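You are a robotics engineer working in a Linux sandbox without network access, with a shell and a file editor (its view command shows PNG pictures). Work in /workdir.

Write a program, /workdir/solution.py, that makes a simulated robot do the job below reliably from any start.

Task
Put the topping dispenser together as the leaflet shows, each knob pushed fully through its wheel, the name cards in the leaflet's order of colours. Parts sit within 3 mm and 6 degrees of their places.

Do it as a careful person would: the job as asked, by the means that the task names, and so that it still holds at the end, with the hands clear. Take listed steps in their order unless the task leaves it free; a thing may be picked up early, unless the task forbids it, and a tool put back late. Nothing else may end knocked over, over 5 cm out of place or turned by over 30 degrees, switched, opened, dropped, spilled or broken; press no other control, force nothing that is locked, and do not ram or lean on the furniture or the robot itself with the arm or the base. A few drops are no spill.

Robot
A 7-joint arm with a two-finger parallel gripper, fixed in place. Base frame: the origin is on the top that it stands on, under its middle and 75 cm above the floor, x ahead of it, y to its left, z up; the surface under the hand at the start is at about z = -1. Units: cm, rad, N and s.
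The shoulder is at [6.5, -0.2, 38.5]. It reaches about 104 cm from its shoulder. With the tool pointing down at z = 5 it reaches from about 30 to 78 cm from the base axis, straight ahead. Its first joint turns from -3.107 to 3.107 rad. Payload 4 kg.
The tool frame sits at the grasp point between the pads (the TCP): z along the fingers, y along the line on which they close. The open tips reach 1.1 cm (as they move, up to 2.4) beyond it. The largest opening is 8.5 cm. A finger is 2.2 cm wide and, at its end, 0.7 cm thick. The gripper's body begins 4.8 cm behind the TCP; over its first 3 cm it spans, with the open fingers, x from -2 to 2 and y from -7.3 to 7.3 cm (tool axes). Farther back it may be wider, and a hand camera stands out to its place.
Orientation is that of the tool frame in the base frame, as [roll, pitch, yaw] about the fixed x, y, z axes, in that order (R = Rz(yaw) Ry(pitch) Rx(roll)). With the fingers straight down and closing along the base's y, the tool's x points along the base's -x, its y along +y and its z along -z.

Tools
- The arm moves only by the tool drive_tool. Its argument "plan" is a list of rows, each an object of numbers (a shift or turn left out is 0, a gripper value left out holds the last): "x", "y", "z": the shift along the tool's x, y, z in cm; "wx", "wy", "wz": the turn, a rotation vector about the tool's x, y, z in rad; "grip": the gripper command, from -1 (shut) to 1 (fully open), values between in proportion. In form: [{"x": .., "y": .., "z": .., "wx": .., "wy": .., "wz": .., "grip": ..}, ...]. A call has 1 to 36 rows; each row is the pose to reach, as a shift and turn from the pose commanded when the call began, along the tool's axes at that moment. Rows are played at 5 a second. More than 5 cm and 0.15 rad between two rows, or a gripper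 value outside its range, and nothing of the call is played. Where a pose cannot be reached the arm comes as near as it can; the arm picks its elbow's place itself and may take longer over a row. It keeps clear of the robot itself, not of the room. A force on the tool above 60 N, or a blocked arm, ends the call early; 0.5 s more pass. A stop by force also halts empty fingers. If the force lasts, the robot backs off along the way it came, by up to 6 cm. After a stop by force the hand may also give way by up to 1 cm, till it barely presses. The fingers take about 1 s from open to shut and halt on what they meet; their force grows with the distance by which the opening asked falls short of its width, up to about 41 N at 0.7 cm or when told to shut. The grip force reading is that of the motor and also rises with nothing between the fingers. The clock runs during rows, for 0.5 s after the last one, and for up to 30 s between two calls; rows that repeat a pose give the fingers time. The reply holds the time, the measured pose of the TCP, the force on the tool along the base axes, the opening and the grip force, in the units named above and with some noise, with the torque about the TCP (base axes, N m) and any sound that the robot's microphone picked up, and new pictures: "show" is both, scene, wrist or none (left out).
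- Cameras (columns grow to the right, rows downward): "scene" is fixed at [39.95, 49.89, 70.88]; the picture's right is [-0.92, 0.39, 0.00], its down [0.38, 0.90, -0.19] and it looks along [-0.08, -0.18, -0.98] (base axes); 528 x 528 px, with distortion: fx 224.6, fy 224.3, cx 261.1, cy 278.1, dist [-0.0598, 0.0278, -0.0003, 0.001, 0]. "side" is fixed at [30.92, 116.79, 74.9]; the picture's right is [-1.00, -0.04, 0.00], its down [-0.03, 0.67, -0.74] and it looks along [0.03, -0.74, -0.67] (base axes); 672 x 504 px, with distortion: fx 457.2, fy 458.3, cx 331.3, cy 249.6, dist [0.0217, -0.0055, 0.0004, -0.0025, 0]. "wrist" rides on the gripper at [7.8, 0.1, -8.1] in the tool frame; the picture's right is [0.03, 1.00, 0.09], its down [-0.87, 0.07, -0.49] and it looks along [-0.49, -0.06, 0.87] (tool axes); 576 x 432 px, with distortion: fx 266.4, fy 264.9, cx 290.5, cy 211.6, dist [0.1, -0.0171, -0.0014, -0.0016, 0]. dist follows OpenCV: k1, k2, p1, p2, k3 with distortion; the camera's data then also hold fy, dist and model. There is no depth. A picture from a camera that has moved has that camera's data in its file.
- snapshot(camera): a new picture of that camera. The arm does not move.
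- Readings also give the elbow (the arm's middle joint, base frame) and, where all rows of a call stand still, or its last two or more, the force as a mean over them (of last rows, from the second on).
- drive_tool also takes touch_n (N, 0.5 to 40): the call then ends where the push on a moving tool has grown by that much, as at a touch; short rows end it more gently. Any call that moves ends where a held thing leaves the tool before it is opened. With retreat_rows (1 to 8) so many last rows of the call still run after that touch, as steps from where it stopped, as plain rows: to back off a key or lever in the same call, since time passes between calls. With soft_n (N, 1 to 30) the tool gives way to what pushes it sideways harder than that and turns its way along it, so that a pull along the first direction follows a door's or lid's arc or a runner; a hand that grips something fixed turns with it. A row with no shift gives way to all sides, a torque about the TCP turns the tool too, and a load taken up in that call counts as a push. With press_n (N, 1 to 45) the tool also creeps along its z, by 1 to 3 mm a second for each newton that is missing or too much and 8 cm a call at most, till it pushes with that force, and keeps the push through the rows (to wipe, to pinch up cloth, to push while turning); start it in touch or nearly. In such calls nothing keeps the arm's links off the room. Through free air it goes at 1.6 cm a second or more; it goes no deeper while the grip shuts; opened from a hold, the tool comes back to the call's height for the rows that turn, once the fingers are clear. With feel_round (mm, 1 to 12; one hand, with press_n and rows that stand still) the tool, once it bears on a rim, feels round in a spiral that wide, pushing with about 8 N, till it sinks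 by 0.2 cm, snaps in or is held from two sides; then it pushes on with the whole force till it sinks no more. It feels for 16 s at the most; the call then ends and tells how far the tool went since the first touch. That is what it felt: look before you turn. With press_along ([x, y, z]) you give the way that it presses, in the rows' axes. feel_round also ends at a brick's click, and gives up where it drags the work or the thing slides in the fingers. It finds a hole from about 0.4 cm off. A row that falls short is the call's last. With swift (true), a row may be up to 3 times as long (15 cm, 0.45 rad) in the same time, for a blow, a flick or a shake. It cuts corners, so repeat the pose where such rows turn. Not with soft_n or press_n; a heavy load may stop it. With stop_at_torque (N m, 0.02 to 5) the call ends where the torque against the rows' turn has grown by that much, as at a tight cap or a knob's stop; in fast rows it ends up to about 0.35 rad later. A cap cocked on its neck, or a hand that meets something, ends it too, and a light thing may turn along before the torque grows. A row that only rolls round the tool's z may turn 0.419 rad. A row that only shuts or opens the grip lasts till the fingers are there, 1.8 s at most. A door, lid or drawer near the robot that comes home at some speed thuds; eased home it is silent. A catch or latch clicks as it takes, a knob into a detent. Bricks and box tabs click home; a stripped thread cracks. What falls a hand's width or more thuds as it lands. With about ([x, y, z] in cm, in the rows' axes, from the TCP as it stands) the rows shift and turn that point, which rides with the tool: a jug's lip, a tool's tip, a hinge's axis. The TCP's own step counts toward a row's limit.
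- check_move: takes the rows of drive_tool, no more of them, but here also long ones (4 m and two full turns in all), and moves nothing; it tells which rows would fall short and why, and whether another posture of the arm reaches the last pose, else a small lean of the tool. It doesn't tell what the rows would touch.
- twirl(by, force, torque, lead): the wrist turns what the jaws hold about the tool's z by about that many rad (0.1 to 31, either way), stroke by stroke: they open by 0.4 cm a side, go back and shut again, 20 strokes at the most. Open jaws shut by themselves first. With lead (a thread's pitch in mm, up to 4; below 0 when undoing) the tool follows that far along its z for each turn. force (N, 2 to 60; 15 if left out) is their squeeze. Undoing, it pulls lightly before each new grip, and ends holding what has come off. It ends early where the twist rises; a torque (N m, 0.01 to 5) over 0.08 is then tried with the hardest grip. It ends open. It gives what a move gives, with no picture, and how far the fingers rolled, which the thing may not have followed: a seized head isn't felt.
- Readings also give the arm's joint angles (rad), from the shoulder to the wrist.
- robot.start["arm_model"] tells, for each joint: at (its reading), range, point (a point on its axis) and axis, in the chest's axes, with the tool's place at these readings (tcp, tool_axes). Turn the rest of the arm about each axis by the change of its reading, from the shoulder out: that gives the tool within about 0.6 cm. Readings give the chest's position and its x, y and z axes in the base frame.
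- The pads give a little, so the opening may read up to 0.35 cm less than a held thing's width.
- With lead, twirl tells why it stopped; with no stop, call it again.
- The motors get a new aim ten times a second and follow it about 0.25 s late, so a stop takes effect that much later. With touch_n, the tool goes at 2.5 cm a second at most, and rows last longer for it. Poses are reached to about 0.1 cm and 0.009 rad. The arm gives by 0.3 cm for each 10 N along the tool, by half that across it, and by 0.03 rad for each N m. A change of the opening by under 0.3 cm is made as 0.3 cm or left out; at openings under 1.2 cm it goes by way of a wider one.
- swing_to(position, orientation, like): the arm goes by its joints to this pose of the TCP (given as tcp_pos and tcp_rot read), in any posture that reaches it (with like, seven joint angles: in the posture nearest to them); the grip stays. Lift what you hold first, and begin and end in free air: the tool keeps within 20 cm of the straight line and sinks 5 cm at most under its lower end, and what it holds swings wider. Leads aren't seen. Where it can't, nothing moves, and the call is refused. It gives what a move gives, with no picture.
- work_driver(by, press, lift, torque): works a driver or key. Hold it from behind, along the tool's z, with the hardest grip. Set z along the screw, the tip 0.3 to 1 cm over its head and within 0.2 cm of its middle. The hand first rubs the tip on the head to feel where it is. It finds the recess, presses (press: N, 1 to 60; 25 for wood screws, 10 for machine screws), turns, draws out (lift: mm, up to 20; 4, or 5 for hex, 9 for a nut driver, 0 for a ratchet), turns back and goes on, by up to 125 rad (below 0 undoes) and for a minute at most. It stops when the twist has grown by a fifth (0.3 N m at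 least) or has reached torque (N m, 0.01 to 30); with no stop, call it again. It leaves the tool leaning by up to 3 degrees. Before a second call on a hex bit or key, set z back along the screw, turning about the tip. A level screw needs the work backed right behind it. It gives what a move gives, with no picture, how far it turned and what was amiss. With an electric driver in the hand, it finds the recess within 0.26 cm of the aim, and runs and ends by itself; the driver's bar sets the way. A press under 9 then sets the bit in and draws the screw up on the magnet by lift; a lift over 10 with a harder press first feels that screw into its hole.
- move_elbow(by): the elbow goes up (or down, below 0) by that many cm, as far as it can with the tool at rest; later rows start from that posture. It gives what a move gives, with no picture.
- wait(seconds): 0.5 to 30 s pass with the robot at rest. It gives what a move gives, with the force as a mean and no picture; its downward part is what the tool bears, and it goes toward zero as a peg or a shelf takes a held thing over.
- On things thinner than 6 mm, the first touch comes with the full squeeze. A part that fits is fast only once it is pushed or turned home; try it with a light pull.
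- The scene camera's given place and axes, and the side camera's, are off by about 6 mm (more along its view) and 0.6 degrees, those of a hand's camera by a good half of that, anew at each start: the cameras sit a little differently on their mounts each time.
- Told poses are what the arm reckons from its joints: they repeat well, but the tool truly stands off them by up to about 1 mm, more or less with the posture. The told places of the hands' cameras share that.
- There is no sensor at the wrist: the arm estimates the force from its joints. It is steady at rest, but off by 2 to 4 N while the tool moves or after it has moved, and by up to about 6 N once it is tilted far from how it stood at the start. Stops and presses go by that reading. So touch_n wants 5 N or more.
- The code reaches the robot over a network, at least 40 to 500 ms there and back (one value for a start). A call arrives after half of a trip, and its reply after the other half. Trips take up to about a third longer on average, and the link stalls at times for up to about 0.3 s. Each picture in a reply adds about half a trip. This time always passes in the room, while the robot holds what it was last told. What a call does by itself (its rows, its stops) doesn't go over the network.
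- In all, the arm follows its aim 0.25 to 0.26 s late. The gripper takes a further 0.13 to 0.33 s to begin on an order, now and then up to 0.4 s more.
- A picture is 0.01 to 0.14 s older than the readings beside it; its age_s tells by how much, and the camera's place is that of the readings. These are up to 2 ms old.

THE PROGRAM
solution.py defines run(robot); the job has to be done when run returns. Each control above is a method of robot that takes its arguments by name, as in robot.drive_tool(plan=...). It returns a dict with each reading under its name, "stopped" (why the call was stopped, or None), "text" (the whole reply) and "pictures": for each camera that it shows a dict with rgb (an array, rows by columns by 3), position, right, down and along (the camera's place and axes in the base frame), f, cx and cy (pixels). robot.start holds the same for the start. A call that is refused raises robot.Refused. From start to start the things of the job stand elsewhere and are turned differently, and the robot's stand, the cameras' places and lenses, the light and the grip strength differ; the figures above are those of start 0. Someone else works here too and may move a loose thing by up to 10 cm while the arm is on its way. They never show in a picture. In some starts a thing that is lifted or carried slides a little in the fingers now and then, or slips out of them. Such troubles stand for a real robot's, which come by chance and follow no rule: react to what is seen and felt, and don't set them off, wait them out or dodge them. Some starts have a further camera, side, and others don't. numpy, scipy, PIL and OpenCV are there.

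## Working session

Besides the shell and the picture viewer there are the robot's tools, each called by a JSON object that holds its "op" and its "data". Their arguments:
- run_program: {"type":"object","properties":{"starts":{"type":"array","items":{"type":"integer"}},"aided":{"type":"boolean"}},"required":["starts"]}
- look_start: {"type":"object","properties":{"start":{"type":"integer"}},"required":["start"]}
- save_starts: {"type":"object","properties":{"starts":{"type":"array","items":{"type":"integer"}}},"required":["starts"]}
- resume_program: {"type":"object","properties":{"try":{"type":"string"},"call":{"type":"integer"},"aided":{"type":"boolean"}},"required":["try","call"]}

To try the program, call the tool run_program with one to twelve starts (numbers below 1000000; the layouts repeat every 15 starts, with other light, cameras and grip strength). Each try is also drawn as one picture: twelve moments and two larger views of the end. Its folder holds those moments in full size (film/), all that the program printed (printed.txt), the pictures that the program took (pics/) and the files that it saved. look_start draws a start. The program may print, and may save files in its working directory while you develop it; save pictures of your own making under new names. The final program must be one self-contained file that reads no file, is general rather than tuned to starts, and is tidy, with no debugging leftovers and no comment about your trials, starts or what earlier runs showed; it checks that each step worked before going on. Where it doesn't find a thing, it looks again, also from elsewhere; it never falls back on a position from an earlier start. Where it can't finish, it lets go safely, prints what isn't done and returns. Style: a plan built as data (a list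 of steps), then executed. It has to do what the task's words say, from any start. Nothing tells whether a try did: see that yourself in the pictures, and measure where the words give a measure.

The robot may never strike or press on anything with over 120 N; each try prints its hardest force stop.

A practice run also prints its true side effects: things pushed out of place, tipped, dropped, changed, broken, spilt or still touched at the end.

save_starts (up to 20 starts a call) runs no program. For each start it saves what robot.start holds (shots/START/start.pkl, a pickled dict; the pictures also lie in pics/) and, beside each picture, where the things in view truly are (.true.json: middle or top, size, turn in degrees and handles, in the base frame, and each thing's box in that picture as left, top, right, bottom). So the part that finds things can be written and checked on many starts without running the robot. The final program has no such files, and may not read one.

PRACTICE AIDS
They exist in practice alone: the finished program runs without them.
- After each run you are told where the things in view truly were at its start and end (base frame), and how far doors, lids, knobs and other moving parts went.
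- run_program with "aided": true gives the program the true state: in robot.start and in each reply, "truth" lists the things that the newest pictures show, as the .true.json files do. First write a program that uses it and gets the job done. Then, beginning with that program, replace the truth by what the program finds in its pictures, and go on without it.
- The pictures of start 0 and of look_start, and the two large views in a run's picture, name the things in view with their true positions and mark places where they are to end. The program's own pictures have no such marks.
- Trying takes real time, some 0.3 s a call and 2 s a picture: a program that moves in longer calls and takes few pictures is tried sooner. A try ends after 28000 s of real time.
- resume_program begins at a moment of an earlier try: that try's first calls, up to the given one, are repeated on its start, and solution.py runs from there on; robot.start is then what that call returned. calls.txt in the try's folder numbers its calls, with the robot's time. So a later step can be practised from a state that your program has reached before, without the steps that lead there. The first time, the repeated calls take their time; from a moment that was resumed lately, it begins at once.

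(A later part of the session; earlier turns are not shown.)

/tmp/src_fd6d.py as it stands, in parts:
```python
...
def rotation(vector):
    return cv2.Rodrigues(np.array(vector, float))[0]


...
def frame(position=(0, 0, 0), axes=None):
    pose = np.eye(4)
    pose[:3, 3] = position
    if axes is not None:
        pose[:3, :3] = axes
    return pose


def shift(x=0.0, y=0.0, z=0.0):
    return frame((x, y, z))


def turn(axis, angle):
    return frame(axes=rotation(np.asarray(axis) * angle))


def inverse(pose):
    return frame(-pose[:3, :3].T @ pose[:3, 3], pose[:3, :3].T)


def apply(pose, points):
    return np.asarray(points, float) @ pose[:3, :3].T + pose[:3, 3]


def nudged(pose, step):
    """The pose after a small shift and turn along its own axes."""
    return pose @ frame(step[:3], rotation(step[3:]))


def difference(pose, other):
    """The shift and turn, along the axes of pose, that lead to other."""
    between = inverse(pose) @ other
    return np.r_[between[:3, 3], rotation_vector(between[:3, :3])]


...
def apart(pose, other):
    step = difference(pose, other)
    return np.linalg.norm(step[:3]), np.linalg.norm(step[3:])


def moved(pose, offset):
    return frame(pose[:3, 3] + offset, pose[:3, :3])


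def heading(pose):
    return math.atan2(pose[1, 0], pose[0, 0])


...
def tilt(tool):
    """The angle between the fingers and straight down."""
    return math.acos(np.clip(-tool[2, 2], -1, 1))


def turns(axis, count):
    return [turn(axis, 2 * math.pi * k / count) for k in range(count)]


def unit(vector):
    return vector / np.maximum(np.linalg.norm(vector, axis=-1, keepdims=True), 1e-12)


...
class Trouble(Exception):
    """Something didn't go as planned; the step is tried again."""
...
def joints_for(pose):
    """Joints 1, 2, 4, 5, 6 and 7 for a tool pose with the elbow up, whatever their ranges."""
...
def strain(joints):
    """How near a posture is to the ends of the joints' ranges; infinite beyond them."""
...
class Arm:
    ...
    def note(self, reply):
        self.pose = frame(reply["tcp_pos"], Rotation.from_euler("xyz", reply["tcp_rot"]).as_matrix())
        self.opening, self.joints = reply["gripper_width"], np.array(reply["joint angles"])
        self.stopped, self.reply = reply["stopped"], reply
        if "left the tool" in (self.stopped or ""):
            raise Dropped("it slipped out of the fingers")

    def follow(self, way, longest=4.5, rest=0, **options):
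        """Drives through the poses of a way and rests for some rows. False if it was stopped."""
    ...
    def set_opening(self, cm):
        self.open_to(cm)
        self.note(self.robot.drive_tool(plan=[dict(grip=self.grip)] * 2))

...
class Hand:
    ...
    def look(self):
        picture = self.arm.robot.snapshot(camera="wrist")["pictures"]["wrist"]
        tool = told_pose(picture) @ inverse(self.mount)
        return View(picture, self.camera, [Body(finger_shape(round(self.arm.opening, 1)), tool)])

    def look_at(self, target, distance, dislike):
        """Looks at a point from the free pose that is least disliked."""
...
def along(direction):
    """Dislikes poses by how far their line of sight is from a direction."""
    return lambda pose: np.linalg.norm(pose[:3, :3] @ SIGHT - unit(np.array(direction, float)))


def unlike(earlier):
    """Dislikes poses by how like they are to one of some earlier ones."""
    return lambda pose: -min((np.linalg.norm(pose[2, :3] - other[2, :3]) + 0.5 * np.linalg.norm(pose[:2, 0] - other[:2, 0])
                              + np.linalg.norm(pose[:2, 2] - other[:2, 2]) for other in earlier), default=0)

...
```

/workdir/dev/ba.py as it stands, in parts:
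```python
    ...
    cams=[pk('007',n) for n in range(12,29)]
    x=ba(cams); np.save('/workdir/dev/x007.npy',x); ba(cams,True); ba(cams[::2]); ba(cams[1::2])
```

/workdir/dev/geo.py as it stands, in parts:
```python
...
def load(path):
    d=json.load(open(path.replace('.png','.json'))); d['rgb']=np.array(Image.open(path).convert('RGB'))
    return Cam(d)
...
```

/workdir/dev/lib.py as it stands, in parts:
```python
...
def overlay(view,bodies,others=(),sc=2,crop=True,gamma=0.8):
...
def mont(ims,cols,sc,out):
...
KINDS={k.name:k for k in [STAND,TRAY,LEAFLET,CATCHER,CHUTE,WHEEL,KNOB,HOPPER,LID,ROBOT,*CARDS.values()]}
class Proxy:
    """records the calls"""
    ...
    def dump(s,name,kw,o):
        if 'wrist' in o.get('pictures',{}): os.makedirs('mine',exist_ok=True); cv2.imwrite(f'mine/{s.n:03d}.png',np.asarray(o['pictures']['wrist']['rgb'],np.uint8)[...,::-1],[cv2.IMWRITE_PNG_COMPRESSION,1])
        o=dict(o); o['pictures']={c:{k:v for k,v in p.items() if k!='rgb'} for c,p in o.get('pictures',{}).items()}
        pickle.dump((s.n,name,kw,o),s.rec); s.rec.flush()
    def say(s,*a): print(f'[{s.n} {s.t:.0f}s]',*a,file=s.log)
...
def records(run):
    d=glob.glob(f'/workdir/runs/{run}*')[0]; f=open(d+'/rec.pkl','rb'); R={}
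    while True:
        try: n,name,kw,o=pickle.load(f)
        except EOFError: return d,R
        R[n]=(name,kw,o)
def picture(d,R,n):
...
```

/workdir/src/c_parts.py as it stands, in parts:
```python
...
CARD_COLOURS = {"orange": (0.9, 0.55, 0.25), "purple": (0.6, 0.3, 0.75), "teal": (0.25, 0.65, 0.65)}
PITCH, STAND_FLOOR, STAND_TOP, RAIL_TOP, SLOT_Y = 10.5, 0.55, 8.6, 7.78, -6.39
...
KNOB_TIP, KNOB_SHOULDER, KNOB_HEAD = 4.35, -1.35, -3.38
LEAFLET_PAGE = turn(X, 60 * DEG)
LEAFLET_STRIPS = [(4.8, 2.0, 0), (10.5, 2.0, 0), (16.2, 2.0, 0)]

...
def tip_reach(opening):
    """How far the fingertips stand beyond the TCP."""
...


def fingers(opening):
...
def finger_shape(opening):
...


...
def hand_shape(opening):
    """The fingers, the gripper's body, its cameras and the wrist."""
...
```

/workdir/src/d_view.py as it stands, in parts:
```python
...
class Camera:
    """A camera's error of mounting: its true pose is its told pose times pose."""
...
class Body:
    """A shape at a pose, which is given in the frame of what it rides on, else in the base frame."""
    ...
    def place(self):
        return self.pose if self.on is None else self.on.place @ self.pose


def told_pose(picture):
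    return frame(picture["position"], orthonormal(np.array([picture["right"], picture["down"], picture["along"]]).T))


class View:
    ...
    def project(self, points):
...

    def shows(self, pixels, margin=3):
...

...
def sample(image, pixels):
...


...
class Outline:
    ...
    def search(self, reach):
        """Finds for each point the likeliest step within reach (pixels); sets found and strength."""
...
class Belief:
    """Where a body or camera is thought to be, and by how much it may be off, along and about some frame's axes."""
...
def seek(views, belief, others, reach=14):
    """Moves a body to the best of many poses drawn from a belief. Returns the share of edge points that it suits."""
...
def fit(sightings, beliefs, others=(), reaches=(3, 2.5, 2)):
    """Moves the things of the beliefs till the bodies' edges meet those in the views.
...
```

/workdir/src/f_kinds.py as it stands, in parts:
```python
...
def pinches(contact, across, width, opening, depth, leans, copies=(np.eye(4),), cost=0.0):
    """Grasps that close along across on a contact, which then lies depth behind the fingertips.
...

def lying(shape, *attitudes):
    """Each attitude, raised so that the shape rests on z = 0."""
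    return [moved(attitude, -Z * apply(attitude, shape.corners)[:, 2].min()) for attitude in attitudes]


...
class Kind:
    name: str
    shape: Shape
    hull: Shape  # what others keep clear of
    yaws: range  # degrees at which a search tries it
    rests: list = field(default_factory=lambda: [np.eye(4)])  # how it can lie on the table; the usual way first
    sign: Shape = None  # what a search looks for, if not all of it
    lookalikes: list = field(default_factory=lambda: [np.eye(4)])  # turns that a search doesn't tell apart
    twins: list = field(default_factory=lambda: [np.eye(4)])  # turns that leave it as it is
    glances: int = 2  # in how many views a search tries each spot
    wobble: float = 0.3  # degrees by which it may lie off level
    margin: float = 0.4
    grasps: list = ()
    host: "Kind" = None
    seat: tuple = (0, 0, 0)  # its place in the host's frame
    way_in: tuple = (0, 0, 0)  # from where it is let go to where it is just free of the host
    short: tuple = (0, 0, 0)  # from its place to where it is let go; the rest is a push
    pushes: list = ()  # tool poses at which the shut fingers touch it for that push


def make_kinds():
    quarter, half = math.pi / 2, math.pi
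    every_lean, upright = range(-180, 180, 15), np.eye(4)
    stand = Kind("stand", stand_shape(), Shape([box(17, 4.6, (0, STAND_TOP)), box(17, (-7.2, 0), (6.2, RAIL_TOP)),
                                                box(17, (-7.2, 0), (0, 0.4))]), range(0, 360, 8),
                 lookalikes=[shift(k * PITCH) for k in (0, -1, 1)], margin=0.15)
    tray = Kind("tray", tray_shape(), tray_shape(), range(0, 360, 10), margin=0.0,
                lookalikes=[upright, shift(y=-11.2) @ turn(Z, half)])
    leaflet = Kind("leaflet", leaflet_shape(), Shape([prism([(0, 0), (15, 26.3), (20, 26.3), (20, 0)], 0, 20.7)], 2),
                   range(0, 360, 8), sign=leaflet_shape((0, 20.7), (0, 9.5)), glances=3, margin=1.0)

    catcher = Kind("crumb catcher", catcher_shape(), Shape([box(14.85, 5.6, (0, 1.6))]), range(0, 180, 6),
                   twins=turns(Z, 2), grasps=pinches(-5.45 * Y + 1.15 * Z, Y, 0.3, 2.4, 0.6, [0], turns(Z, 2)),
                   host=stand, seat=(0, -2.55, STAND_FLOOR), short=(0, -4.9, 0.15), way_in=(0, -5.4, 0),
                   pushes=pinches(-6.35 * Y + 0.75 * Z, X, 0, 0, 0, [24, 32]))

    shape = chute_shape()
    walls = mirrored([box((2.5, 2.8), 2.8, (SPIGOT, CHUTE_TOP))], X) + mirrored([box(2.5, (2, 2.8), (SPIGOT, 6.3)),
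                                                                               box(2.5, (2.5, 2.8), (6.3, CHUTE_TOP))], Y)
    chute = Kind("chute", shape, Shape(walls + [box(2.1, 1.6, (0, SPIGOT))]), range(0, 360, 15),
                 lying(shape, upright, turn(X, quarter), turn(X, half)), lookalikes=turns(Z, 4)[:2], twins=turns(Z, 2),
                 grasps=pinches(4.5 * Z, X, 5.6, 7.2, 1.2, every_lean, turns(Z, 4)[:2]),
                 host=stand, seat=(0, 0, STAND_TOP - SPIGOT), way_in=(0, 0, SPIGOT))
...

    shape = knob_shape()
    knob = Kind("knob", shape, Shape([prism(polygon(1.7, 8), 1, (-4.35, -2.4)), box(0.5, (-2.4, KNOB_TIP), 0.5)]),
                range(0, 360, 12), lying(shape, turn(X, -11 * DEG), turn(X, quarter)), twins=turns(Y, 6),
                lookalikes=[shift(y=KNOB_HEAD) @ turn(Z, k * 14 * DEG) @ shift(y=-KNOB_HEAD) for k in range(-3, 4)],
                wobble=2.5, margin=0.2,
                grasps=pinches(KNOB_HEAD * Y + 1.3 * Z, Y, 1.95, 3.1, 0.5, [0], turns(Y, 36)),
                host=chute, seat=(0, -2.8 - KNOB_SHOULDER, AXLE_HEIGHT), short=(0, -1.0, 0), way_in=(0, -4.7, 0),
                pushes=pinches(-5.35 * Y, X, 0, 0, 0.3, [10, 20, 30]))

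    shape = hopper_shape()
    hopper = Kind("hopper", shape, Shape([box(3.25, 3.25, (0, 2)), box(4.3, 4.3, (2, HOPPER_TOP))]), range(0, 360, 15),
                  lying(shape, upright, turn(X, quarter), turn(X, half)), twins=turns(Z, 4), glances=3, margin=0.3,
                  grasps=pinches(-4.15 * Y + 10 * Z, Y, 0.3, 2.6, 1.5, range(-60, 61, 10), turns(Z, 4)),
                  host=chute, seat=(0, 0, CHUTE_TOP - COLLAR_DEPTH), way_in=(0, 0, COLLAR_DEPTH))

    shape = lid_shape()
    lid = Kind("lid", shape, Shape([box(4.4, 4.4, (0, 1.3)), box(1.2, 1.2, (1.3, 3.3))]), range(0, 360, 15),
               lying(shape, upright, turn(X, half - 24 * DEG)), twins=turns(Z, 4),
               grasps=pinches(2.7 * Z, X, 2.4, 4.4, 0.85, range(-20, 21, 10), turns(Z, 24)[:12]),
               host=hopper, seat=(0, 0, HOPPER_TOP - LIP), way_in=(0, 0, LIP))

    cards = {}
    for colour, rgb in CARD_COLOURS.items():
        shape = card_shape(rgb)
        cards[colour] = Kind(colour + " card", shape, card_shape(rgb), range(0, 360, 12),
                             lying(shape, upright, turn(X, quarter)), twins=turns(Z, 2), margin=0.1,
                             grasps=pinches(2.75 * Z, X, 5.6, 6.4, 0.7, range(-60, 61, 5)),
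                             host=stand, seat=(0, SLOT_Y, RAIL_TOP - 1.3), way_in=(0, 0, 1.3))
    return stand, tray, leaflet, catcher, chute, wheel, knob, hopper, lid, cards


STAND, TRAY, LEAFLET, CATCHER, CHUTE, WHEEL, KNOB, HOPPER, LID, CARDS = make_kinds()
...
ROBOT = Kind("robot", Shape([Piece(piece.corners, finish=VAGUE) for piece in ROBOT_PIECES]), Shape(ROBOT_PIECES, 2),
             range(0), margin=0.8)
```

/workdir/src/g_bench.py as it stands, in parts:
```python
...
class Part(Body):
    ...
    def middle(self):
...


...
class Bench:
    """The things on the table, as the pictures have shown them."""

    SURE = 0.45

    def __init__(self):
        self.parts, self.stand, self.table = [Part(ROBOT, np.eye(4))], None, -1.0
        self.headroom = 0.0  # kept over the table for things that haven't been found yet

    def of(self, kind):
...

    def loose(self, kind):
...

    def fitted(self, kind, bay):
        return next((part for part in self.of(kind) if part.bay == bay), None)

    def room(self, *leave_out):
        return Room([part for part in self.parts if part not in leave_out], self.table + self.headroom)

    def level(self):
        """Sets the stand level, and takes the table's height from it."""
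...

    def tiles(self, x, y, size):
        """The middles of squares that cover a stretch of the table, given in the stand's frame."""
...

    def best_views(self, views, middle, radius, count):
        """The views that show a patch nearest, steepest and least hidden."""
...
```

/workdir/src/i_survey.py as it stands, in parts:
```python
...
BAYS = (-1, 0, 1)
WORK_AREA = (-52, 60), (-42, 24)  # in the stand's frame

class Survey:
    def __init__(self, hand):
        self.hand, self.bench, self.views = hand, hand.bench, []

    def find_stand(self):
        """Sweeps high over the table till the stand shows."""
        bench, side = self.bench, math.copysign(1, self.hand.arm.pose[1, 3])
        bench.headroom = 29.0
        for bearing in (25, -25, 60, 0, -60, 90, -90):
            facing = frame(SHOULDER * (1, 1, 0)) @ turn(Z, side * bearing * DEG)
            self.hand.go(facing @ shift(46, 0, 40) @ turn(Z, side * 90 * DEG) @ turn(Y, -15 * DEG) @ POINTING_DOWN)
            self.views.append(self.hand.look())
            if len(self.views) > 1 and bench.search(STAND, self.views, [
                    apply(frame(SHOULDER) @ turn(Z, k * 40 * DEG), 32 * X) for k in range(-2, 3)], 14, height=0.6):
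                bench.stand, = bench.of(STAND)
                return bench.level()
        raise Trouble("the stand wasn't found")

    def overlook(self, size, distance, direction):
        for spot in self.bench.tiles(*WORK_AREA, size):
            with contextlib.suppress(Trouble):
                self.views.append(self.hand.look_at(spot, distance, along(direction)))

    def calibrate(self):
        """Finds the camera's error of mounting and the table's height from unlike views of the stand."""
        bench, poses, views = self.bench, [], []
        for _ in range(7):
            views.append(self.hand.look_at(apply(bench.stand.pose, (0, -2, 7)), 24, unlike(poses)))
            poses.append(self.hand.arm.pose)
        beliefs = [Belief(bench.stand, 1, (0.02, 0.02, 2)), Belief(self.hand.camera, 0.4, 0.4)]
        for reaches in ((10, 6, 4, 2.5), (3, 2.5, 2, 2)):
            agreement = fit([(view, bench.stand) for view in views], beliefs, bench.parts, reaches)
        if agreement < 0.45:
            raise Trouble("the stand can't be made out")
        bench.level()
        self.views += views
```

View /workdir/v/a.png

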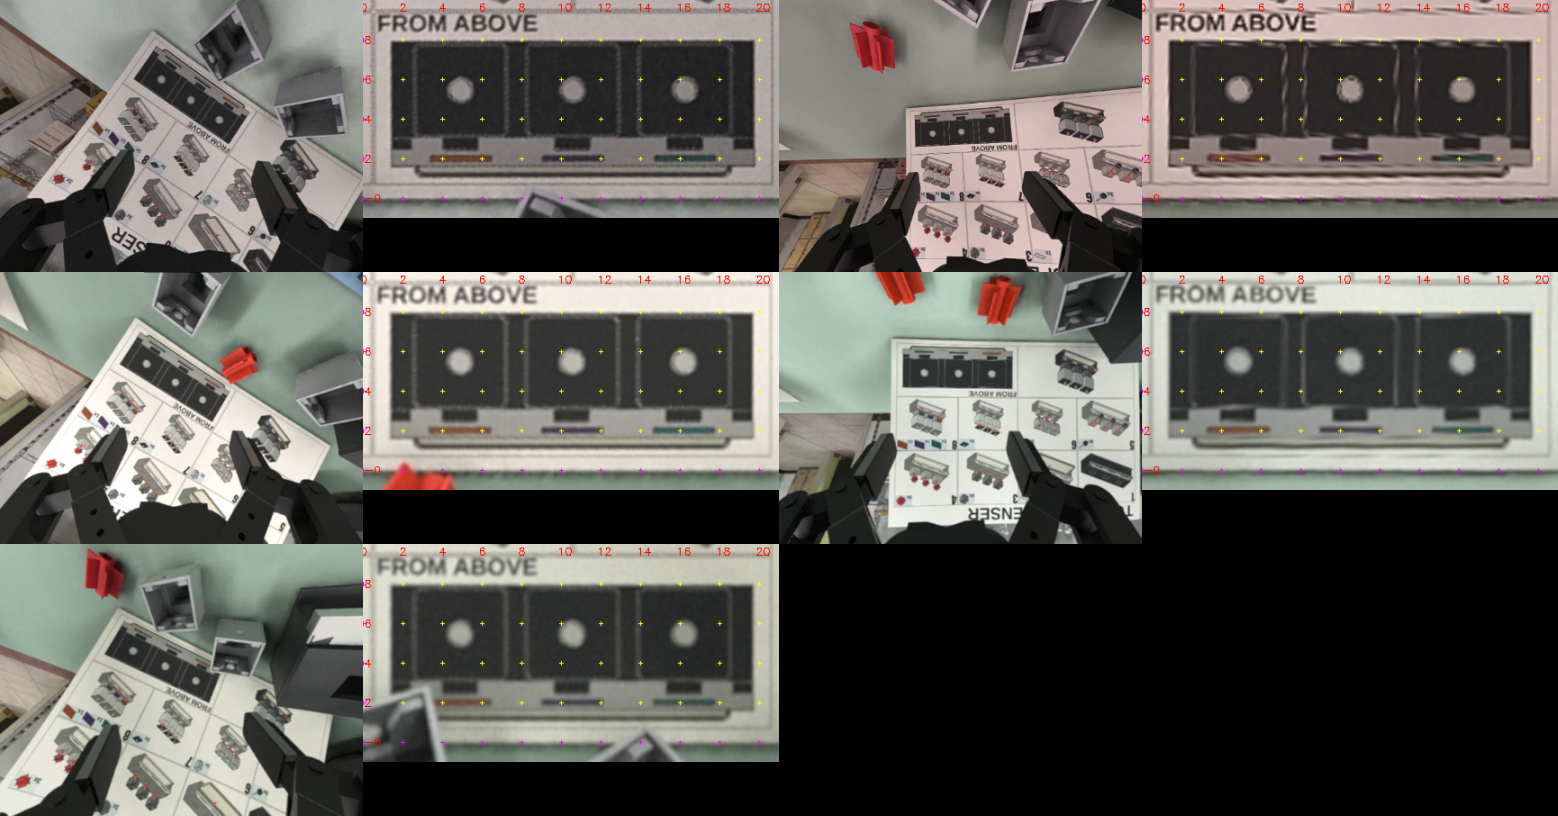

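```bash
cd /workdir; python - <<'E'
p='src/c_parts.py'; s=open(p).read()
s=s.replace("LEAFLET_PAGE = turn(X, 60 * DEG)","LEAFLET_PAGE = shift(z=0.48) @ turn(X, 60 * DEG)").replace("[(4.8, 2.0, 0), (10.5, 2.0, 0), (16.2, 2.0, 0)]","[(4.9, 2.05, 0), (10.5, 2.05, 0), (16.2, 2.05, 0)]")
open(p,'w').write(s)
p='src/f_kinds.py'; s=open(p).read()
s=s.replace('''def lying(''','''def pokes(contact, leans):
    """Tool poses at which the edge of the shut fingertips, leading along y, touches a contact."""
    edge = np.array([1.1, 0, tip_reach(0) - 0.45])
    return [frame(contact) @ turn(X, lean * DEG) @ turn(Z, math.pi / 2) @ POINTING_DOWN @ frame(-edge) @ side
            for lean in leans for side in turns(Z, 2)]


def lying(''')
s=s.replace("short=(0, -4.9, 0.15), way_in=(0, -5.4, 0),","short=(0, -4.5, 0.2), way_in=(0, -5.7, 0),")
s=s.replace("pushes=pinches(-6.35 * Y + 0.75 * Z, X, 0, 0, 0, [24, 32]))","pushes=pokes((0, -5.6, 0.7), [10, 17]))")
s=s.replace("pushes=pinches(-5.35 * Y, X, 0, 0, 0.3, [10, 20, 30]))","pushes=pokes((0, -4.35, 0), [10, 20, 30]))")
s=s.replace('''    host: "Kind" = None''','''    squeeze: float = 1.0  # cm by which the opening asked falls short of its width
    count: int = 3
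    host: "Kind" = None''')
s=s.replace("range(-60, 61, 5)),","range(-60, 61, 5)), squeeze=0.3, count=1,").replace("margin=0.15)","margin=0.15, count=1)").replace("turn(Z, half)])","turn(Z, half)], count=1)").replace("margin=1.0)","margin=1.0, count=1)").replace("host=stand, seat=(0, -2.55","count=1, host=stand, seat=(0, -2.55")
s=s.replace("1.5, range(-60, 61, 10), turns(Z, 4))","1.5, range(-50, 51, 10), turns(Z, 4))").replace("RAIL_TOP - 1.3), way_in=(0, 0, 1.3))","RAIL_TOP - 1.3), way_in=(0, 0, 1.3))")
open(p,'w').write(s)
p='src/i_survey.py'; s=open(p).read()
a=s.index('class Survey')
s=s[:a]+'''class Survey:
    def __init__(self, hand):
        self.hand, self.bench, self.views = hand, hand.bench, []

    def take_stock(self):
        bench = self.bench
        bench.headroom = 29.0
        self.find_stand()
        self.overlook(33, 42, -Z)
        self.calibrate()
        if not self.find([LEAFLET], lambda kind: (bench.tiles((-30, 66), (-6, 44), 28), 14)):
            raise Trouble("the leaflet wasn't found")
        bench.headroom = 13.0
        self.circle_stand()
        self.calibrate()
        self.find([TRAY, CATCHER, LID, CHUTE, WHEEL, HOPPER], self.anywhere)
        bench.headroom = 0.0
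        for tray in bench.of(TRAY):
            for direction in ((0, 0.6, -1), (0, -0.4, -1)):
                self.glance(tray.middle, 26, along(tray.pose[:3, :3] @ direction))
            self.find([*CARDS.values(), KNOB], self.on_tray)

    def glance(self, target, distance, dislike):
        with contextlib.suppress(Trouble):
            self.views.append(self.hand.look_at(target, distance, dislike))

    def overlook(self, spacing, distance, direction):
        for spot in self.bench.tiles(*WORK_AREA, spacing):
            self.glance(spot, distance, along(self.bench.stand.pose[:3, :3] @ direction))

    def circle_stand(self):
        poses = []
        for bay in (0, 1, 1, 0, -1, -1):
            self.glance(apply(self.bench.stand.pose, (bay * 7, -2, 7)), 24, unlike(poses))
            poses.append(self.hand.arm.pose)

    def find_stand(self):
        """Sweeps high over the table till the stand shows."""
        bench, side = self.bench, math.copysign(1, self.hand.arm.pose[1, 3])
        spots = [SHOULDER + rotation(Z * bearing * DEG) @ (32 * X) for bearing in range(-80, 81, 40)]
        for bearing in (25, 60, -25, 0, -60, 90, -90):
            facing = frame(SHOULDER * (1, 1, 0)) @ turn(Z, side * bearing * DEG)
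            self.hand.go(facing @ shift(46, 0, 40) @ turn(Z, side * 90 * DEG) @ turn(Y, -15 * DEG) @ POINTING_DOWN)
            self.views.append(self.hand.look())
            for stand in bench.search(STAND, self.views[-1:], spots, 14, height=0.8):
                self.glance(stand.middle, 42, along(-Z))
                if bench.settle(stand, self.views[-1:], 0.8, STAND.lookalikes) > 0.6:
                    bench.stand = stand
                    return bench.level()
                bench.parts.remove(stand)
        raise Trouble("the stand wasn't found")

    def calibrate(self):
        """Finds the camera's error of mounting and the table's height from all views of the stand."""
        bench = self.bench
        beliefs = [Belief(bench.stand, 1.5, (0.02, 0.02, 3)), Belief(self.hand.camera, (0.3, 0.3, 0.6), 0.4)]
        for reaches in ((16, 12, 8, 5), (8, 4, 2.5, 2)):
            agreement = fit([(view, bench.stand) for view in self.views], beliefs, bench.parts, reaches)
        if agreement < bench.SURE:
            raise Trouble("the stand can't be made out")
        bench.level()

    def anywhere(self, kind):
        slide = 14 if kind.shape.radius > 10 else 7
        return self.bench.tiles(*WORK_AREA, 2 * slide), slide

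    def on_tray(self, kind):
        y, z, slide = (-7, 2.25, 4.5) if kind is KNOB else (0, 0.4, 2)
        return apply(self.bench.of(TRAY)[0].pose, [(x, y, 0) for x in (-7.6, 0, 7.6)]), slide, [shift(z=z)]

    def find(self, kinds, where):
        """Searches the views for all things of some kinds, and takes more views while some are missing."""
        for direction in (None, (0.3, 0.4, -1), (-0.3, -0.3, -1)):
            if direction:
                self.overlook(25, 36, direction)
            for kind in kinds:
                if self.bench.missing(kind):
                    self.bench.search(kind, self.views, *where(kind), count=self.bench.missing(kind))
            if not any(map(self.bench.missing, kinds)):
                return True
        return False

    def read_colours(self):
        """The cards' colours in the leaflet's picture from above, from left to right."""
        def hue(colour):
            return np.log(colour) - np.log(colour).mean()

        def colour_at(x, y, half_width):
            patch = np.stack([*np.meshgrid(np.linspace(-half_width, half_width, 25) + x, np.linspace(-0.15, 0.15, 5) + y),
                              np.zeros((5, 25))], -1)
            return np.median(sample(view.rgb, view.project(apply(leaflet.pose @ LEAFLET_PAGE, patch))).mean(0), 0) + 1

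        leaflet, = self.bench.of(LEAFLET)
        for direction, distance in (((0, 0.6, -1), 22), ((0.3, 0.4, -1), 19), ((-0.3, 0.9, -1), 25), ((0, 0.2, -1), 30)):
            self.glance(apply(leaflet.pose @ LEAFLET_PAGE, LEAFLET_STRIPS[1]), distance,
                        along(leaflet.pose[:3, :3] @ direction))
            view = self.views[-1]
            self.bench.settle(leaflet, [view] + self.bench.best_views(self.views[:-1], leaflet.middle, 15, 2))
            grey = np.median([colour_at(x, y, 0.6) for x, y, _ in np.array(LEAFLET_STRIPS[:2]) + 2.8 * X], 0)
            hues = [hue(colour_at(x, y, 1.2) / grey) for x, y, _ in LEAFLET_STRIPS]
            for order in itertools.permutations(CARD_COLOURS):
                if all(seen @ unit(hue(CARD_COLOURS[name])) > max(0.75 * np.linalg.norm(seen), 0.04)
                       for seen, name in zip(hues, order)):
                    return order
        raise Trouble("the leaflet's order of colours can't be read")
'''
open(p,'w').write(s)
p='src/g_bench.py'; s=open(p).read()
s=s.replace('''    def fitted(self''','''    def missing(self, kind):
        return kind.count - len(self.of(kind))

    def fitted(self''')
s=s.replace('''    def room(self''','''    def host(self, kind, bay):
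        return self.stand if kind.host is STAND else self.fitted(kind.host, bay)

    def seat(self, kind, bay):
        """Where a part of a kind belongs in a bay."""
        return self.host(kind, bay).place @ shift(bay * PITCH if kind.host is STAND else 0) @ frame(kind.seat)

    def room(self''')
open(p,'w').write(s)
E
cat > src/j_choice.py <<'E'

# ----------------------------------------------------------------------------------------------
# Choosing a part, a grasp and a way round to put it
# ----------------------------------------------------------------------------------------------

HOVER, LIFT, STANDOFF = 7.0, 2.5, 3.0


@dataclass
class Transfer:
    part: Part
    grasp: Grasp
    twin: np.ndarray
    cost: float


def backed(tool, cm=HOVER):
    return tool @ shift(z=-cm)


def release_opening(grasp):
    return max(grasp.width + 0.7, 1.3)


def effort(tool, offset):
    """How awkward it is to be at a pose, to back off from it and to move from it by an offset."""
    if tilt(tool) > 62 * DEG:
        return math.inf
    return 3 * tilt(tool) ** 2 + max(strain(joints_for(pose)) for pose in (tool, backed(tool), moved(tool, offset)))


def crowding(tool, offset, opening, room):
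    """How near the hand comes to things meanwhile."""
    gap = 0.8
    for pose in (tool, *(backed(tool, cm) for cm in (1, 2.5, 4.5, HOVER)), moved(tool, offset / 2), moved(tool, offset)):
        gap = room.gap(pose, hand_shape(round(opening, 1)), gap)
        if gap < 0.08:
            return math.inf
    return 2 * (0.8 - gap) ** 2


def best_transfer(bench, parts, goal, way_out, twins):
    """The easiest way to bring one of some parts to a goal in one grasp, or None."""
    options, takes, puts = [], {}, {}
    for grasp in parts[0].kind.grasps:
        starts = [(effort(part.place @ grasp.pose, LIFT * Z), part) for part in parts]
        if min(cost for cost, _ in starts) < math.inf:
            ends = [(effort(goal @ twin @ grasp.pose, way_out), twin) for twin in twins]
            options += [Transfer(part, grasp, twin, grasp.cost + start + end) for start, part in starts
                        for end, twin in ends if start + end < math.inf]
    best, rooms = None, {part: bench.room(part) for part in parts}
    for option in sorted(options, key=lambda option: option.cost):
        if best and option.cost > best.cost:
            break
        part, grasp = option.part, option.grasp
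        take, put = part.place @ grasp.pose, goal @ option.twin @ grasp.pose
        if (part, grasp) not in takes:
            takes[part, grasp] = crowding(take, LIFT * Z, grasp.opening, rooms[part])
        if takes[part, grasp] < math.inf:
            key = put.round(3).tobytes(), grasp.width
            if key not in puts:
                puts[key] = crowding(put, way_out, release_opening(grasp), rooms[part])
            option.cost += takes[part, grasp] + puts[key] + 0.03 * np.abs(joints_for(take) - joints_for(put)).max()
            if option.cost < (best.cost if best else math.inf):
                best = option
    return best
E
cat > src/k_job.py <<'E'

# ----------------------------------------------------------------------------------------------
# Fitting one part
# ----------------------------------------------------------------------------------------------

@dataclass
class Step:
    kind: Kind
    bay: int

    def __str__(self):
        return f"{self.kind.name} ({('middle', 'right', 'left')[self.bay]})"


class Fitter:
    def __init__(self, hand):
        self.hand, self.arm, self.bench = hand, hand.arm, hand.bench

    def goal(self, step):
        """Where the part is let go, and the way out from there till it is just free."""
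        seat = self.bench.seat(step.kind, step.bay)
        return seat @ frame(step.kind.short), seat[:3, :3] @ step.kind.way_in

    def choose(self, step):
        goal, way_out = self.goal(step)
        transfer = best_transfer(self.bench, self.bench.loose(step.kind), goal, way_out + STANDOFF * unit(way_out),
                                 step.kind.twins)
        if transfer is None:
            raise Trouble("no grasp brings it there")
        return transfer

    def do(self, step):
        transfer = self.choose(step)
        self.take(transfer.part, transfer.grasp)
        self.bring(step, transfer.twin)
        self.insert(step, transfer.twin)
        self.let_go(transfer.grasp)
        transfer.part.ride(self.bench.stand)
        transfer.part.bay = step.bay
        if step.kind.pushes:
            self.push_home(step, transfer.part)
        return self.measure(step, transfer.part)

    def take(self, part, grasp):
        arm, hand, bench = self.arm, self.hand, self.bench
        arm.set_opening(grasp.opening)
        hand.go(backed(part.place @ grasp.pose))
        before = part.pose
        if bench.settle(part, [hand.look()], 0.05) < bench.SURE:
            part.pose = before
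            raise Trouble("it isn't where it was")
        tool = part.place @ grasp.pose
        if not arm.follow([backed(tool, HOVER - 1.5), tool], touch_n=9):
            raise Trouble("the fingers met something")
        arm.set_opening(grasp.width - part.kind.squeeze)
        if not -0.5 < arm.opening - grasp.width < 0.3:
            raise Trouble("the fingers didn't close on it")
        bench.parts.remove(part)
        off = difference(tool, arm.pose) * (1, 0, 1, 0, 1, 0)
        part.pose, hand.held = inverse(nudged(grasp.pose, off)), part
        arm.follow([moved(arm.pose, LIFT * Z)], 0.8, rest=1)
        self.see_held(hand.look())

    def see_held(self, view):
        """Finds how the held part sits between the fingers."""
        part = self.hand.held
        part.on = view.riders[0]
        belief = Belief(part, (0.15, 0.04, 0.15), (0.7, 3, 0.7), np.eye(4))
        seek([view], belief, self.bench.parts)
        return fit([(view, part)], [belief], self.bench.parts)

    def see_host(self, view, step):
        """Finds the stand, and the part on it that takes the step's."""
        bench, host = self.bench, self.bench.host(step.kind, step.bay)
        stand, others = bench.stand, bench.parts + [self.hand.held] * (self.hand.held is not None)
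        stand.pose = frame((*stand.pose[:2, 3], bench.table)) @ turn(Z, heading(stand.pose))
        belief = Belief(stand, (0.2, 0.2, 0.06), (0.1, 0.1, 0.7))
        seek([view], belief, others)
        agreement = fit([(view, stand)], [belief], others)
        if host is not stand:
            belief = Belief(host, (0.1, 0.1, 0.03), (0.3, 0.3, 1.5))
            seek([view], belief, others, 8)
            agreement = fit([(view, host)], [belief], others)
        return agreement

    def tool_for(self, step, twin, standoff=None):
        """The tool pose that has the held part at its goal, or free of its host by a standoff."""
        goal, way_out = self.goal(step)
        if standoff is not None:
            goal = moved(goal, way_out + standoff * unit(way_out))
        return goal @ twin @ inverse(self.hand.held.pose)

    def bring(self, step, twin):
        self.hand.go(self.tool_for(step, twin, STANDOFF))
        for _ in range(3):
            view = self.hand.look()
            self.see_held(view)
            self.see_host(view, step)
            tool = self.tool_for(step, twin, 0.5)
            cm, rad = apart(self.arm.pose, tool)
            if cm < 0.15 and rad < 0.02:
                break
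            self.arm.follow([tool], rest=1, touch_n=9)

    def insert(self, step, twin):
        tool = self.tool_for(step, twin)
        self.arm.follow([self.tool_for(step, twin, 0.4)], rest=1)
        self.arm.follow([self.tool_for(step, twin, 0.3), tool], 0.2, touch_n=8)
        if apart(self.arm.pose, tool)[0] > 0.35:
            raise Trouble("it didn't go in")

    def let_go(self, grasp):
        part, self.hand.held = self.hand.held, None
        part.pose, part.on = self.arm.pose @ part.pose, None
        self.bench.parts.append(part)
        self.arm.set_opening(release_opening(grasp))
        self.arm.follow([backed(self.arm.pose, 1), backed(self.arm.pose, 2.5), backed(self.arm.pose)], 2.5, rest=1)

    def push_home(self, step, part):
        arm, kind = self.arm, step.kind
        arm.set_opening(0)
        seat, room = self.bench.seat(kind, step.bay), self.bench.room(part)
        back = seat[:3, 1] * (kind.short[1] - 1.0)
        poke = min(kind.pushes, key=lambda poke: effort(seat @ poke, back) + crowding(seat @ poke, back, 0, room)
                   + 0.05 * np.abs(joints_for(seat @ poke) - arm.posture).max())
        self.hand.go(backed(moved(seat @ poke, back), 3))
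        self.measure(step, part)
        tool = self.bench.seat(kind, step.bay) @ poke
        arm.follow([moved(tool, back)], touch_n=9)
        arm.follow([moved(tool, 0.08 * seat[:3, 1])], 0.25, touch_n=9)
        arm.follow([moved(tool, -seat[:3, 1]), backed(moved(tool, -seat[:3, 1]), 5)], 2.5, rest=1)

    def measure(self, step, part):
        """Looks at a part that was put in; returns how well it shows and how far it is off its seat."""
        view = self.hand.look()
        self.see_host(view, step)
        seat = self.bench.seat(step.kind, step.bay)
        belief = Belief(part, 0.15, 2, part.pose @ frame(part.shape.middle))
        start, outcomes = part.pose, []
        for share in np.arange(0, 1.01, 0.25) if step.kind.pushes else [0]:
            part.pose = moved(start, share * (apply(inverse(self.bench.stand.pose), seat[:3, 3]) - start[:3, 3]))
            belief.pose = part.pose
            seek([view], belief, self.bench.parts)
            outcomes.append((fit([(view, part)], [belief], self.bench.parts), part.pose))
        agreement, part.pose = max(outcomes, key=lambda outcome: outcome[0])
        return agreement, min((difference(seat, part.place @ twin) for twin in step.kind.twins),
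                              key=lambda off: np.linalg.norm(off[3:]))
E
cat > src/l_run.py <<'E'

# ----------------------------------------------------------------------------------------------
# The job
# ----------------------------------------------------------------------------------------------

def make_plan(colours):
    """The leaflet's steps, in its order."""
    return ([Step(CATCHER, 0)] + [Step(kind, bay) for kind in (CHUTE, WHEEL, KNOB, HOPPER, LID) for bay in BAYS]
            + [Step(CARDS[colour], bay) for bay, colour in zip(BAYS, colours)])
E
python - <<'E'
p='/workdir/src/d_view.py'; s=open(p).read()
s=s.replace('''self.on.place @ self.pose

''','''self.on.place @ self.pose

    def ride(self, carrier):
        """Stays where it is, but from now on moves with a carrier, or with none."""
        self.pose, self.on = self.place if carrier is None else inverse(carrier.place) @ self.place, carrier

''',1)
open(p,'w').write(s)
E
cat > dev/harness.py <<'E'
from lib import *
import lib,traceback,time
R=None
def fmt(d): return ' '.join(f'{x:.2f}' for x in d[:3])+' / '+' '.join(f'{x/DEG:.1f}' for x in d[3:])
def name(t): return getattr(getattr(t,'kind',None),'name',type(t).__name__)
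def save_state(h,tag,**extra):
    B=h.bench
    pickle.dump(dict(parts=[(p.kind.name,p.pose,p.bay,p.on is not None) for p in B.parts],table=B.table,cam=h.camera.pose,mount=h.mount,grip=h.arm.grip,
        reply={k:v for k,v in h.arm.reply.items() if k!='pictures'},held=h.held and (h.held.kind.name,h.held.pose),**extra),open(f'mine/{tag}.pkl','wb'))
def load_state(f,robot=None):
    S=pickle.load(open(f,'rb')); B=Bench(); B.parts=[Part(KINDS[n],p) for n,p,_,_ in S['parts']]; B.table=S['table']
    B.stand=(B.of(STAND)+[None])[0]
    for p,(_,_,bay,on) in zip(B.parts,S['parts']): p.bay=bay; p.on=B.stand if on else None
    h=Hand.__new__(Hand); h.bench=B; h.camera=Camera(); h.camera.pose=S['cam']; h.mount=S['mount']; h.held=S['held'] and Part(KINDS[S['held'][0]],S['held'][1])
    h.arm=Arm.__new__(Arm); h.arm.robot=robot; h.arm.grip=S['grip']; h.arm.note(dict(S['reply'],stopped=None))
    return h,S
def instrument(r):
    def wrap(cls,m,after):
        f=getattr(cls,m)
        def g(self,*a,**k):
            post=after(self,*a)
            try: out=f(self,*a,**k)
            except Trouble as t:
                if not getattr(t,'said',0): r.say('TROUBLE in',m,repr(t)); t.said=1
                raise
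            if post: post(out)
            return out
        setattr(cls,m,g)
    def held(s,v,*a):
        p=s.hand.held.pose
        return lambda o:(r.say('  held',o and round(o,2),fmt(difference(inverse(s.hand.held.pose),inverse(p)))),save_state(s.hand,f'{r.n:03d}'))
    def host(s,v,step):
        st=s.bench.stand; h=s.bench.host(step.kind,step.bay); a,b=st.pose,h.pose
        return lambda o:(r.say('  host',o and round(o,2),'stand',fmt(difference(a,st.pose)),'| '+fmt(difference(b,h.pose)) if h is not st else ''),save_state(s.hand,f'{r.n:03d}'))
    def settle(s,part,views,*a):
        p=part.pose
        if part in s.parts: return lambda o:(r.say('  settle',part.kind.name,round(o,2),fmt(difference(p,part.pose))),save_state(r.hand,f'{r.n:03d}'))
    wrap(Fitter,'see_held',held); wrap(Fitter,'see_host',host); wrap(Bench,'settle',settle)
    wrap(Fitter,'measure',lambda s,step,*a:lambda o:(r.say('  measure',round(o[0],2),fmt(o[1])),save_state(s.hand,f'{r.n:03d}')))
    wrap(Fitter,'take',lambda s,p,g:r.say(' take',p.kind.name,p.place[:3,3].round(1),'tilt',round(tilt(p.place@g.pose)/DEG),'w',g.width))
    def ins(s,step,twin,*a):
        tool=s.tool_for(step,twin); r.say(' insert tilt',round(tilt(tool)/DEG),tool[:3,3].round(2)); seat=s.bench.seat(step.kind,step.bay)
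        return lambda o:r.say(' inserted',(s.arm.pose[:3,3]-tool[:3,3])@seat[:3,:3])
    wrap(Fitter,'insert',ins)
    wrap(Bench,'search',lambda s,k,*a:lambda o:r.say(' search',k.name,[(p.middle.round(0).tolist(),np.round(getattr(p,'merit',0),2).tolist()) for p in o],f'cpu {time.process_time():.0f}'))
    wrap(Hand,'go',lambda *a:None); wrap(Hand,'look_at',lambda *a:None)
    wrap(Hand,'look',lambda s:lambda o:save_state(s,f'{r.n:03d}'))
def scene_at(run,n):
    """the view of call n, with the state after its fits"""
    d,R=records(run); h,S=load_state(f'{d}/mine/{n:03d}.pkl'); p=picture(d,R,n)
    v=View(p,h.camera,[Body(finger_shape(round(h.arm.opening,1)),told_pose(p)@inverse(h.mount))]); v.n=n
    if h.held: h.held.on=v.riders[0]
    return h,v
def show(run,ns,cols=3,sc=0.9,out='a.png',zoom=1,raw=False):
    ims=[]
    for n in ns:
        r=run
        if isinstance(n,tuple): r,n=n
        h,v=scene_at(r,n); P=h.bench.parts+[h.held]*bool(h.held)
        im=overlay(v,[] if raw else [p for p in P if p.kind not in (ROBOT,LEAFLET)],P,sc=zoom,crop=False)
        if zoom>1:
            c=np.int32(v.project(apply(v.riders[0].pose,(0,0,4)))*zoom); x,y=np.clip(c-(288,216),0,np.array(im.shape[1::-1])-(576,432)); im=np.ascontiguousarray(im[y:y+432,x:x+576])
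        cv2.putText(im,f'{r} {n}',(5,20),0,0.6,(255,0,255),2); ims.append(im)
    mont(ims,cols,sc,out)
E
cat > solution.py <<'E'
import sys
sys.path.insert(0,'/workdir/dev')
from harness import *
def run(robot):
  r=Proxy(robot); B=Bench(); h=r.hand=Hand(r,B); S=Survey(h); instrument(r)
  try:
    S.take_stock(); colours=S.read_colours(); r.say(colours); F=Fitter(h)
    for k,step in enumerate(make_plan(colours)):
        r.say('STEP',k,step); save_state(h,f'step{k}',colours=colours,n=r.n)
        F.do(step)
  except Exception as e:
    r.say(traceback.format_exc()); print(repr(e)); h.look()
E
```

```text
(no output)
```

{"op": "run_program", "data": {"starts": [7,10,12]}}

```text
start 7: the program ran to its end; ended at 399 s after 175 calls; force stops 0; side effects: td wheel2 is still touched; picture: runs/012_start7/film.png
truly, at the start (base frame, cm): topping dispenser stand middle [32.8, 15.6, 3.5], turned 81.0 degrees; crumb catcher middle [49.2, 14.8, 0.0], turned 91.0 degrees; granola name card middle [31.9, 54.5, 1.3], turned -84.0 degrees; wheel chute middle [51.6, 49.6, 2.5], turned 91.0 degrees; portion wheel middle [25.1, 59.7, 1.2], turned 93.0 degrees; dispenser knob middle [39.6, 39.0, 1.4], turned 106.0 degrees; topping hopper middle [48.6, -24.5, 4.9], turned 62.0 degrees; hopper lid middle [48.9, -7.0, 0.8], turned 98.0 degrees; raisins name card middle [33.5, 39.3, 1.3], turned -83.0 degrees; wheel chute middle [25.1, 47.9, 2.5], turned 95.0 degrees; portion wheel middle [26.7, 40.4, 1.2], turned 91.0 degrees; dispenser knob middle [39.3, 47.6, 1.4], turned 96.0 degrees; topping hopper middle [35.4, -22.5, 4.9], turned 87.0 degrees; hopper lid middle [36.2, -8.2, 0.8], turned 93.0 degrees; almonds name card middle [32.7, 46.9,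 1.3], turned -84.0 degrees; wheel chute middle [51.6, 40.6, 2.5], turned 79.0 degrees
truly, at the end (base frame, cm): topping dispenser stand middle [32.8, 15.6, 3.5], turned 81.0 degrees; crumb catcher middle [34.0, 15.4, 0.6], turned 81.0 degrees; granola name card middle [31.9, 54.5, 1.3], turned -84.0 degrees; wheel chute middle [33.2, 26.1, 9.5], turned 81.0 degrees; portion wheel middle [31.5, 15.8, 11.3], turned 81.0 degrees; dispenser knob middle [39.6, 39.0, 1.4], turned 106.0 degrees; topping hopper middle [48.6, -24.5, 4.9], turned 62.0 degrees; hopper lid middle [48.9, -7.0, 0.8], turned 98.0 degrees; raisins name card middle [33.5, 39.3, 1.3], turned -83.0 degrees; wheel chute middle [29.9, 5.5, 9.5], turned 81.0 degrees; portion wheel middle [29.9, 5.4, 11.3], turned 81.0 degrees; dispenser knob middle [39.3, 47.6, 1.4], turned 96.0 degrees; topping hopper middle [35.4, -22.5, 4.9], turned 87.0 degrees; hopper lid middle [36.2, -8.2, 0.8], turned 93.0 degrees; almonds name card middle [32.7, 46.9, 1.3], turned -84.0 degrees; wheel chute middle [31.5, 15.9, 9.5], turned 81.0 degrees
Trouble("it didn't go in")

start 10: the program ran to its end; ended at 351 s after 174 calls; force stops 0; side effects: none; picture: runs/012_start10/film.png
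truly, at the start (base frame, cm): topping dispenser stand middle [37.4, -6.7, 3.7], turned 56.0 degrees; crumb catcher middle [44.4, -25.1, 0.2], turned 39.0 degrees; granola name card middle [70.4, 9.6, 1.5], turned -150.0 degrees; wheel chute middle [64.5, -15.1, 2.7], turned 31.0 degrees; portion wheel middle [53.6, 9.7, 1.4], turned 13.0 degrees; dispenser knob middle [67.7, 1.1, 1.6], turned 39.0 degrees; topping hopper middle [19.7, -49.5, 5.1], turned 54.0 degrees; hopper lid middle [27.7, -40.9, 1.0], turned 31.0 degrees; raisins name card middle [77.0, 13.4, 1.5], turned -150.0 degrees; wheel chute middle [57.3, 19.1, 2.7], turned 48.0 degrees; portion wheel middle [74.0, -13.0, 1.4], turned 30.0 degrees; dispenser knob middle [73.8, 3.8, 1.6], turned 30.0 degrees; topping hopper middle [10.0, -40.4, 5.1], turned 24.0 degrees; hopper lid middle [18.6, -31.5, 1.0], turned 49.0 degrees; almonds name card middle [63.8, 5.8, 1.5], turned -150.0 degrees; wheel chute middle [72.9, 22.9, 2.7], turned 33.0 degrees
truly, at the end (base frame, cm): topping dispenser stand middle [37.4, -6.7, 3.7], turned 56.0 degrees; crumb catcher middle [38.4, -7.3, 0.8], turned 56.0 degrees; granola name card middle [70.4, 9.6, 1.5], turned -150.0 degrees; wheel chute middle [30.4, -14.6, 9.7], turned 56.0 degrees; portion wheel middle [53.6, 9.7, 1.4], turned 13.0 degrees; dispenser knob middle [67.7, 1.1, 1.6], turned 39.0 degrees; topping hopper middle [19.7, -49.5, 5.1], turned 54.0 degrees; hopper lid middle [27.7, -40.9, 1.0], turned 31.0 degrees; raisins name card middle [77.0, 13.4, 1.5], turned -150.0 degrees; wheel chute middle [57.3, 19.1, 2.7], turned 48.0 degrees; portion wheel middle [74.0, -13.0, 1.4], turned 30.0 degrees; dispenser knob middle [73.8, 3.8, 1.6], turned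 30.0 degrees; topping hopper middle [10.0, -40.4, 5.1], turned 24.0 degrees; hopper lid middle [18.6, -31.5, 1.0], turned 49.0 degrees; almonds name card middle [63.8, 5.8, 1.5], turned -150.0 degrees; wheel chute middle [36.3, -6.0, 9.7], turned -125.0 degrees
IndexError('list index out of range')

start 12: the program ran to its end; ended at 372 s after 173 calls; force stops 0; side effects: none; picture: runs/012_start12/film.png
truly, at the start (base frame, cm): topping dispenser stand middle [36.2, 3.7, 3.8], turned 40.0 degrees; crumb catcher middle [55.0, -9.5, 0.3], turned 55.0 degrees; granola name card middle [63.4, 36.0, 1.6], turned -124.0 degrees; wheel chute middle [74.6, 17.9, 2.8], turned 69.0 degrees; portion wheel middle [56.2, 40.6, 1.6], turned 50.0 degrees; dispenser knob middle [61.2, 20.5, 1.8], turned 56.0 degrees; topping hopper middle [31.1, -45.9, 5.3], turned 62.0 degrees; hopper lid middle [39.2, -33.6, 1.2], turned 49.0 degrees; raisins name card middle [59.2, 29.7, 1.6], turned 55.0 degrees; wheel chute middle [52.0, 33.2, 2.8], turned 47.0 degrees; portion wheel middle [82.0, 28.8, 1.6], turned 36.0 degrees; dispenser knob middle [64.8, 26.1, 1.8], turned 26.0 degrees; topping hopper middle [17.4, -35.4, 5.3], turned 73.0 degrees; hopper lid middle [28.7, -27.0, 1.2], turned 42.0 degrees; almonds name card middle [55.0, 23.4, 1.6], turned 56.0 degrees; wheel chute middle [69.9, 11.0, 2.8], turned 61.0 degrees
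truly, at the end (base frame, cm): topping dispenser stand middle [36.2, 3.7, 3.8], turned 40.0 degrees; crumb catcher middle [55.0, -9.5, 0.3], turned 55.0 degrees; granola name card middle [63.4, 36.0, 1.6], turned -124.0 degrees; wheel chute middle [74.6, 17.9, 2.8], turned 69.0 degrees; portion wheel middle [56.2, 40.6, 1.6], turned 50.0 degrees; dispenser knob middle [61.2, 20.5, 1.8], turned 56.0 degrees; topping hopper middle [31.1, -45.9, 5.3], turned 62.0 degrees; hopper lid middle [39.2, -33.6, 1.2], turned 49.0 degrees; raisins name card middle [59.2, 29.7, 1.6], turned 55.0 degrees; wheel chute middle [52.0, 33.2, 2.8], turned 47.0 degrees; portion wheel middle [82.0, 28.8, 1.6], turned 36.0 degrees; dispenser knob middle [64.8, 26.1, 1.8], turned 26.0 degrees; topping hopper middle [17.4, -35.4, 5.3], turned 73.0 degrees; hopper lid middle [28.7, -27.0, 1.2], turned 42.0 degrees; almonds name card middle [55.0, 23.4, 1.6], turned 56.0 degrees; wheel chute middle [69.9, 11.0, 2.8], turned 61.0 degrees
Trouble('no grasp brings it there')
```

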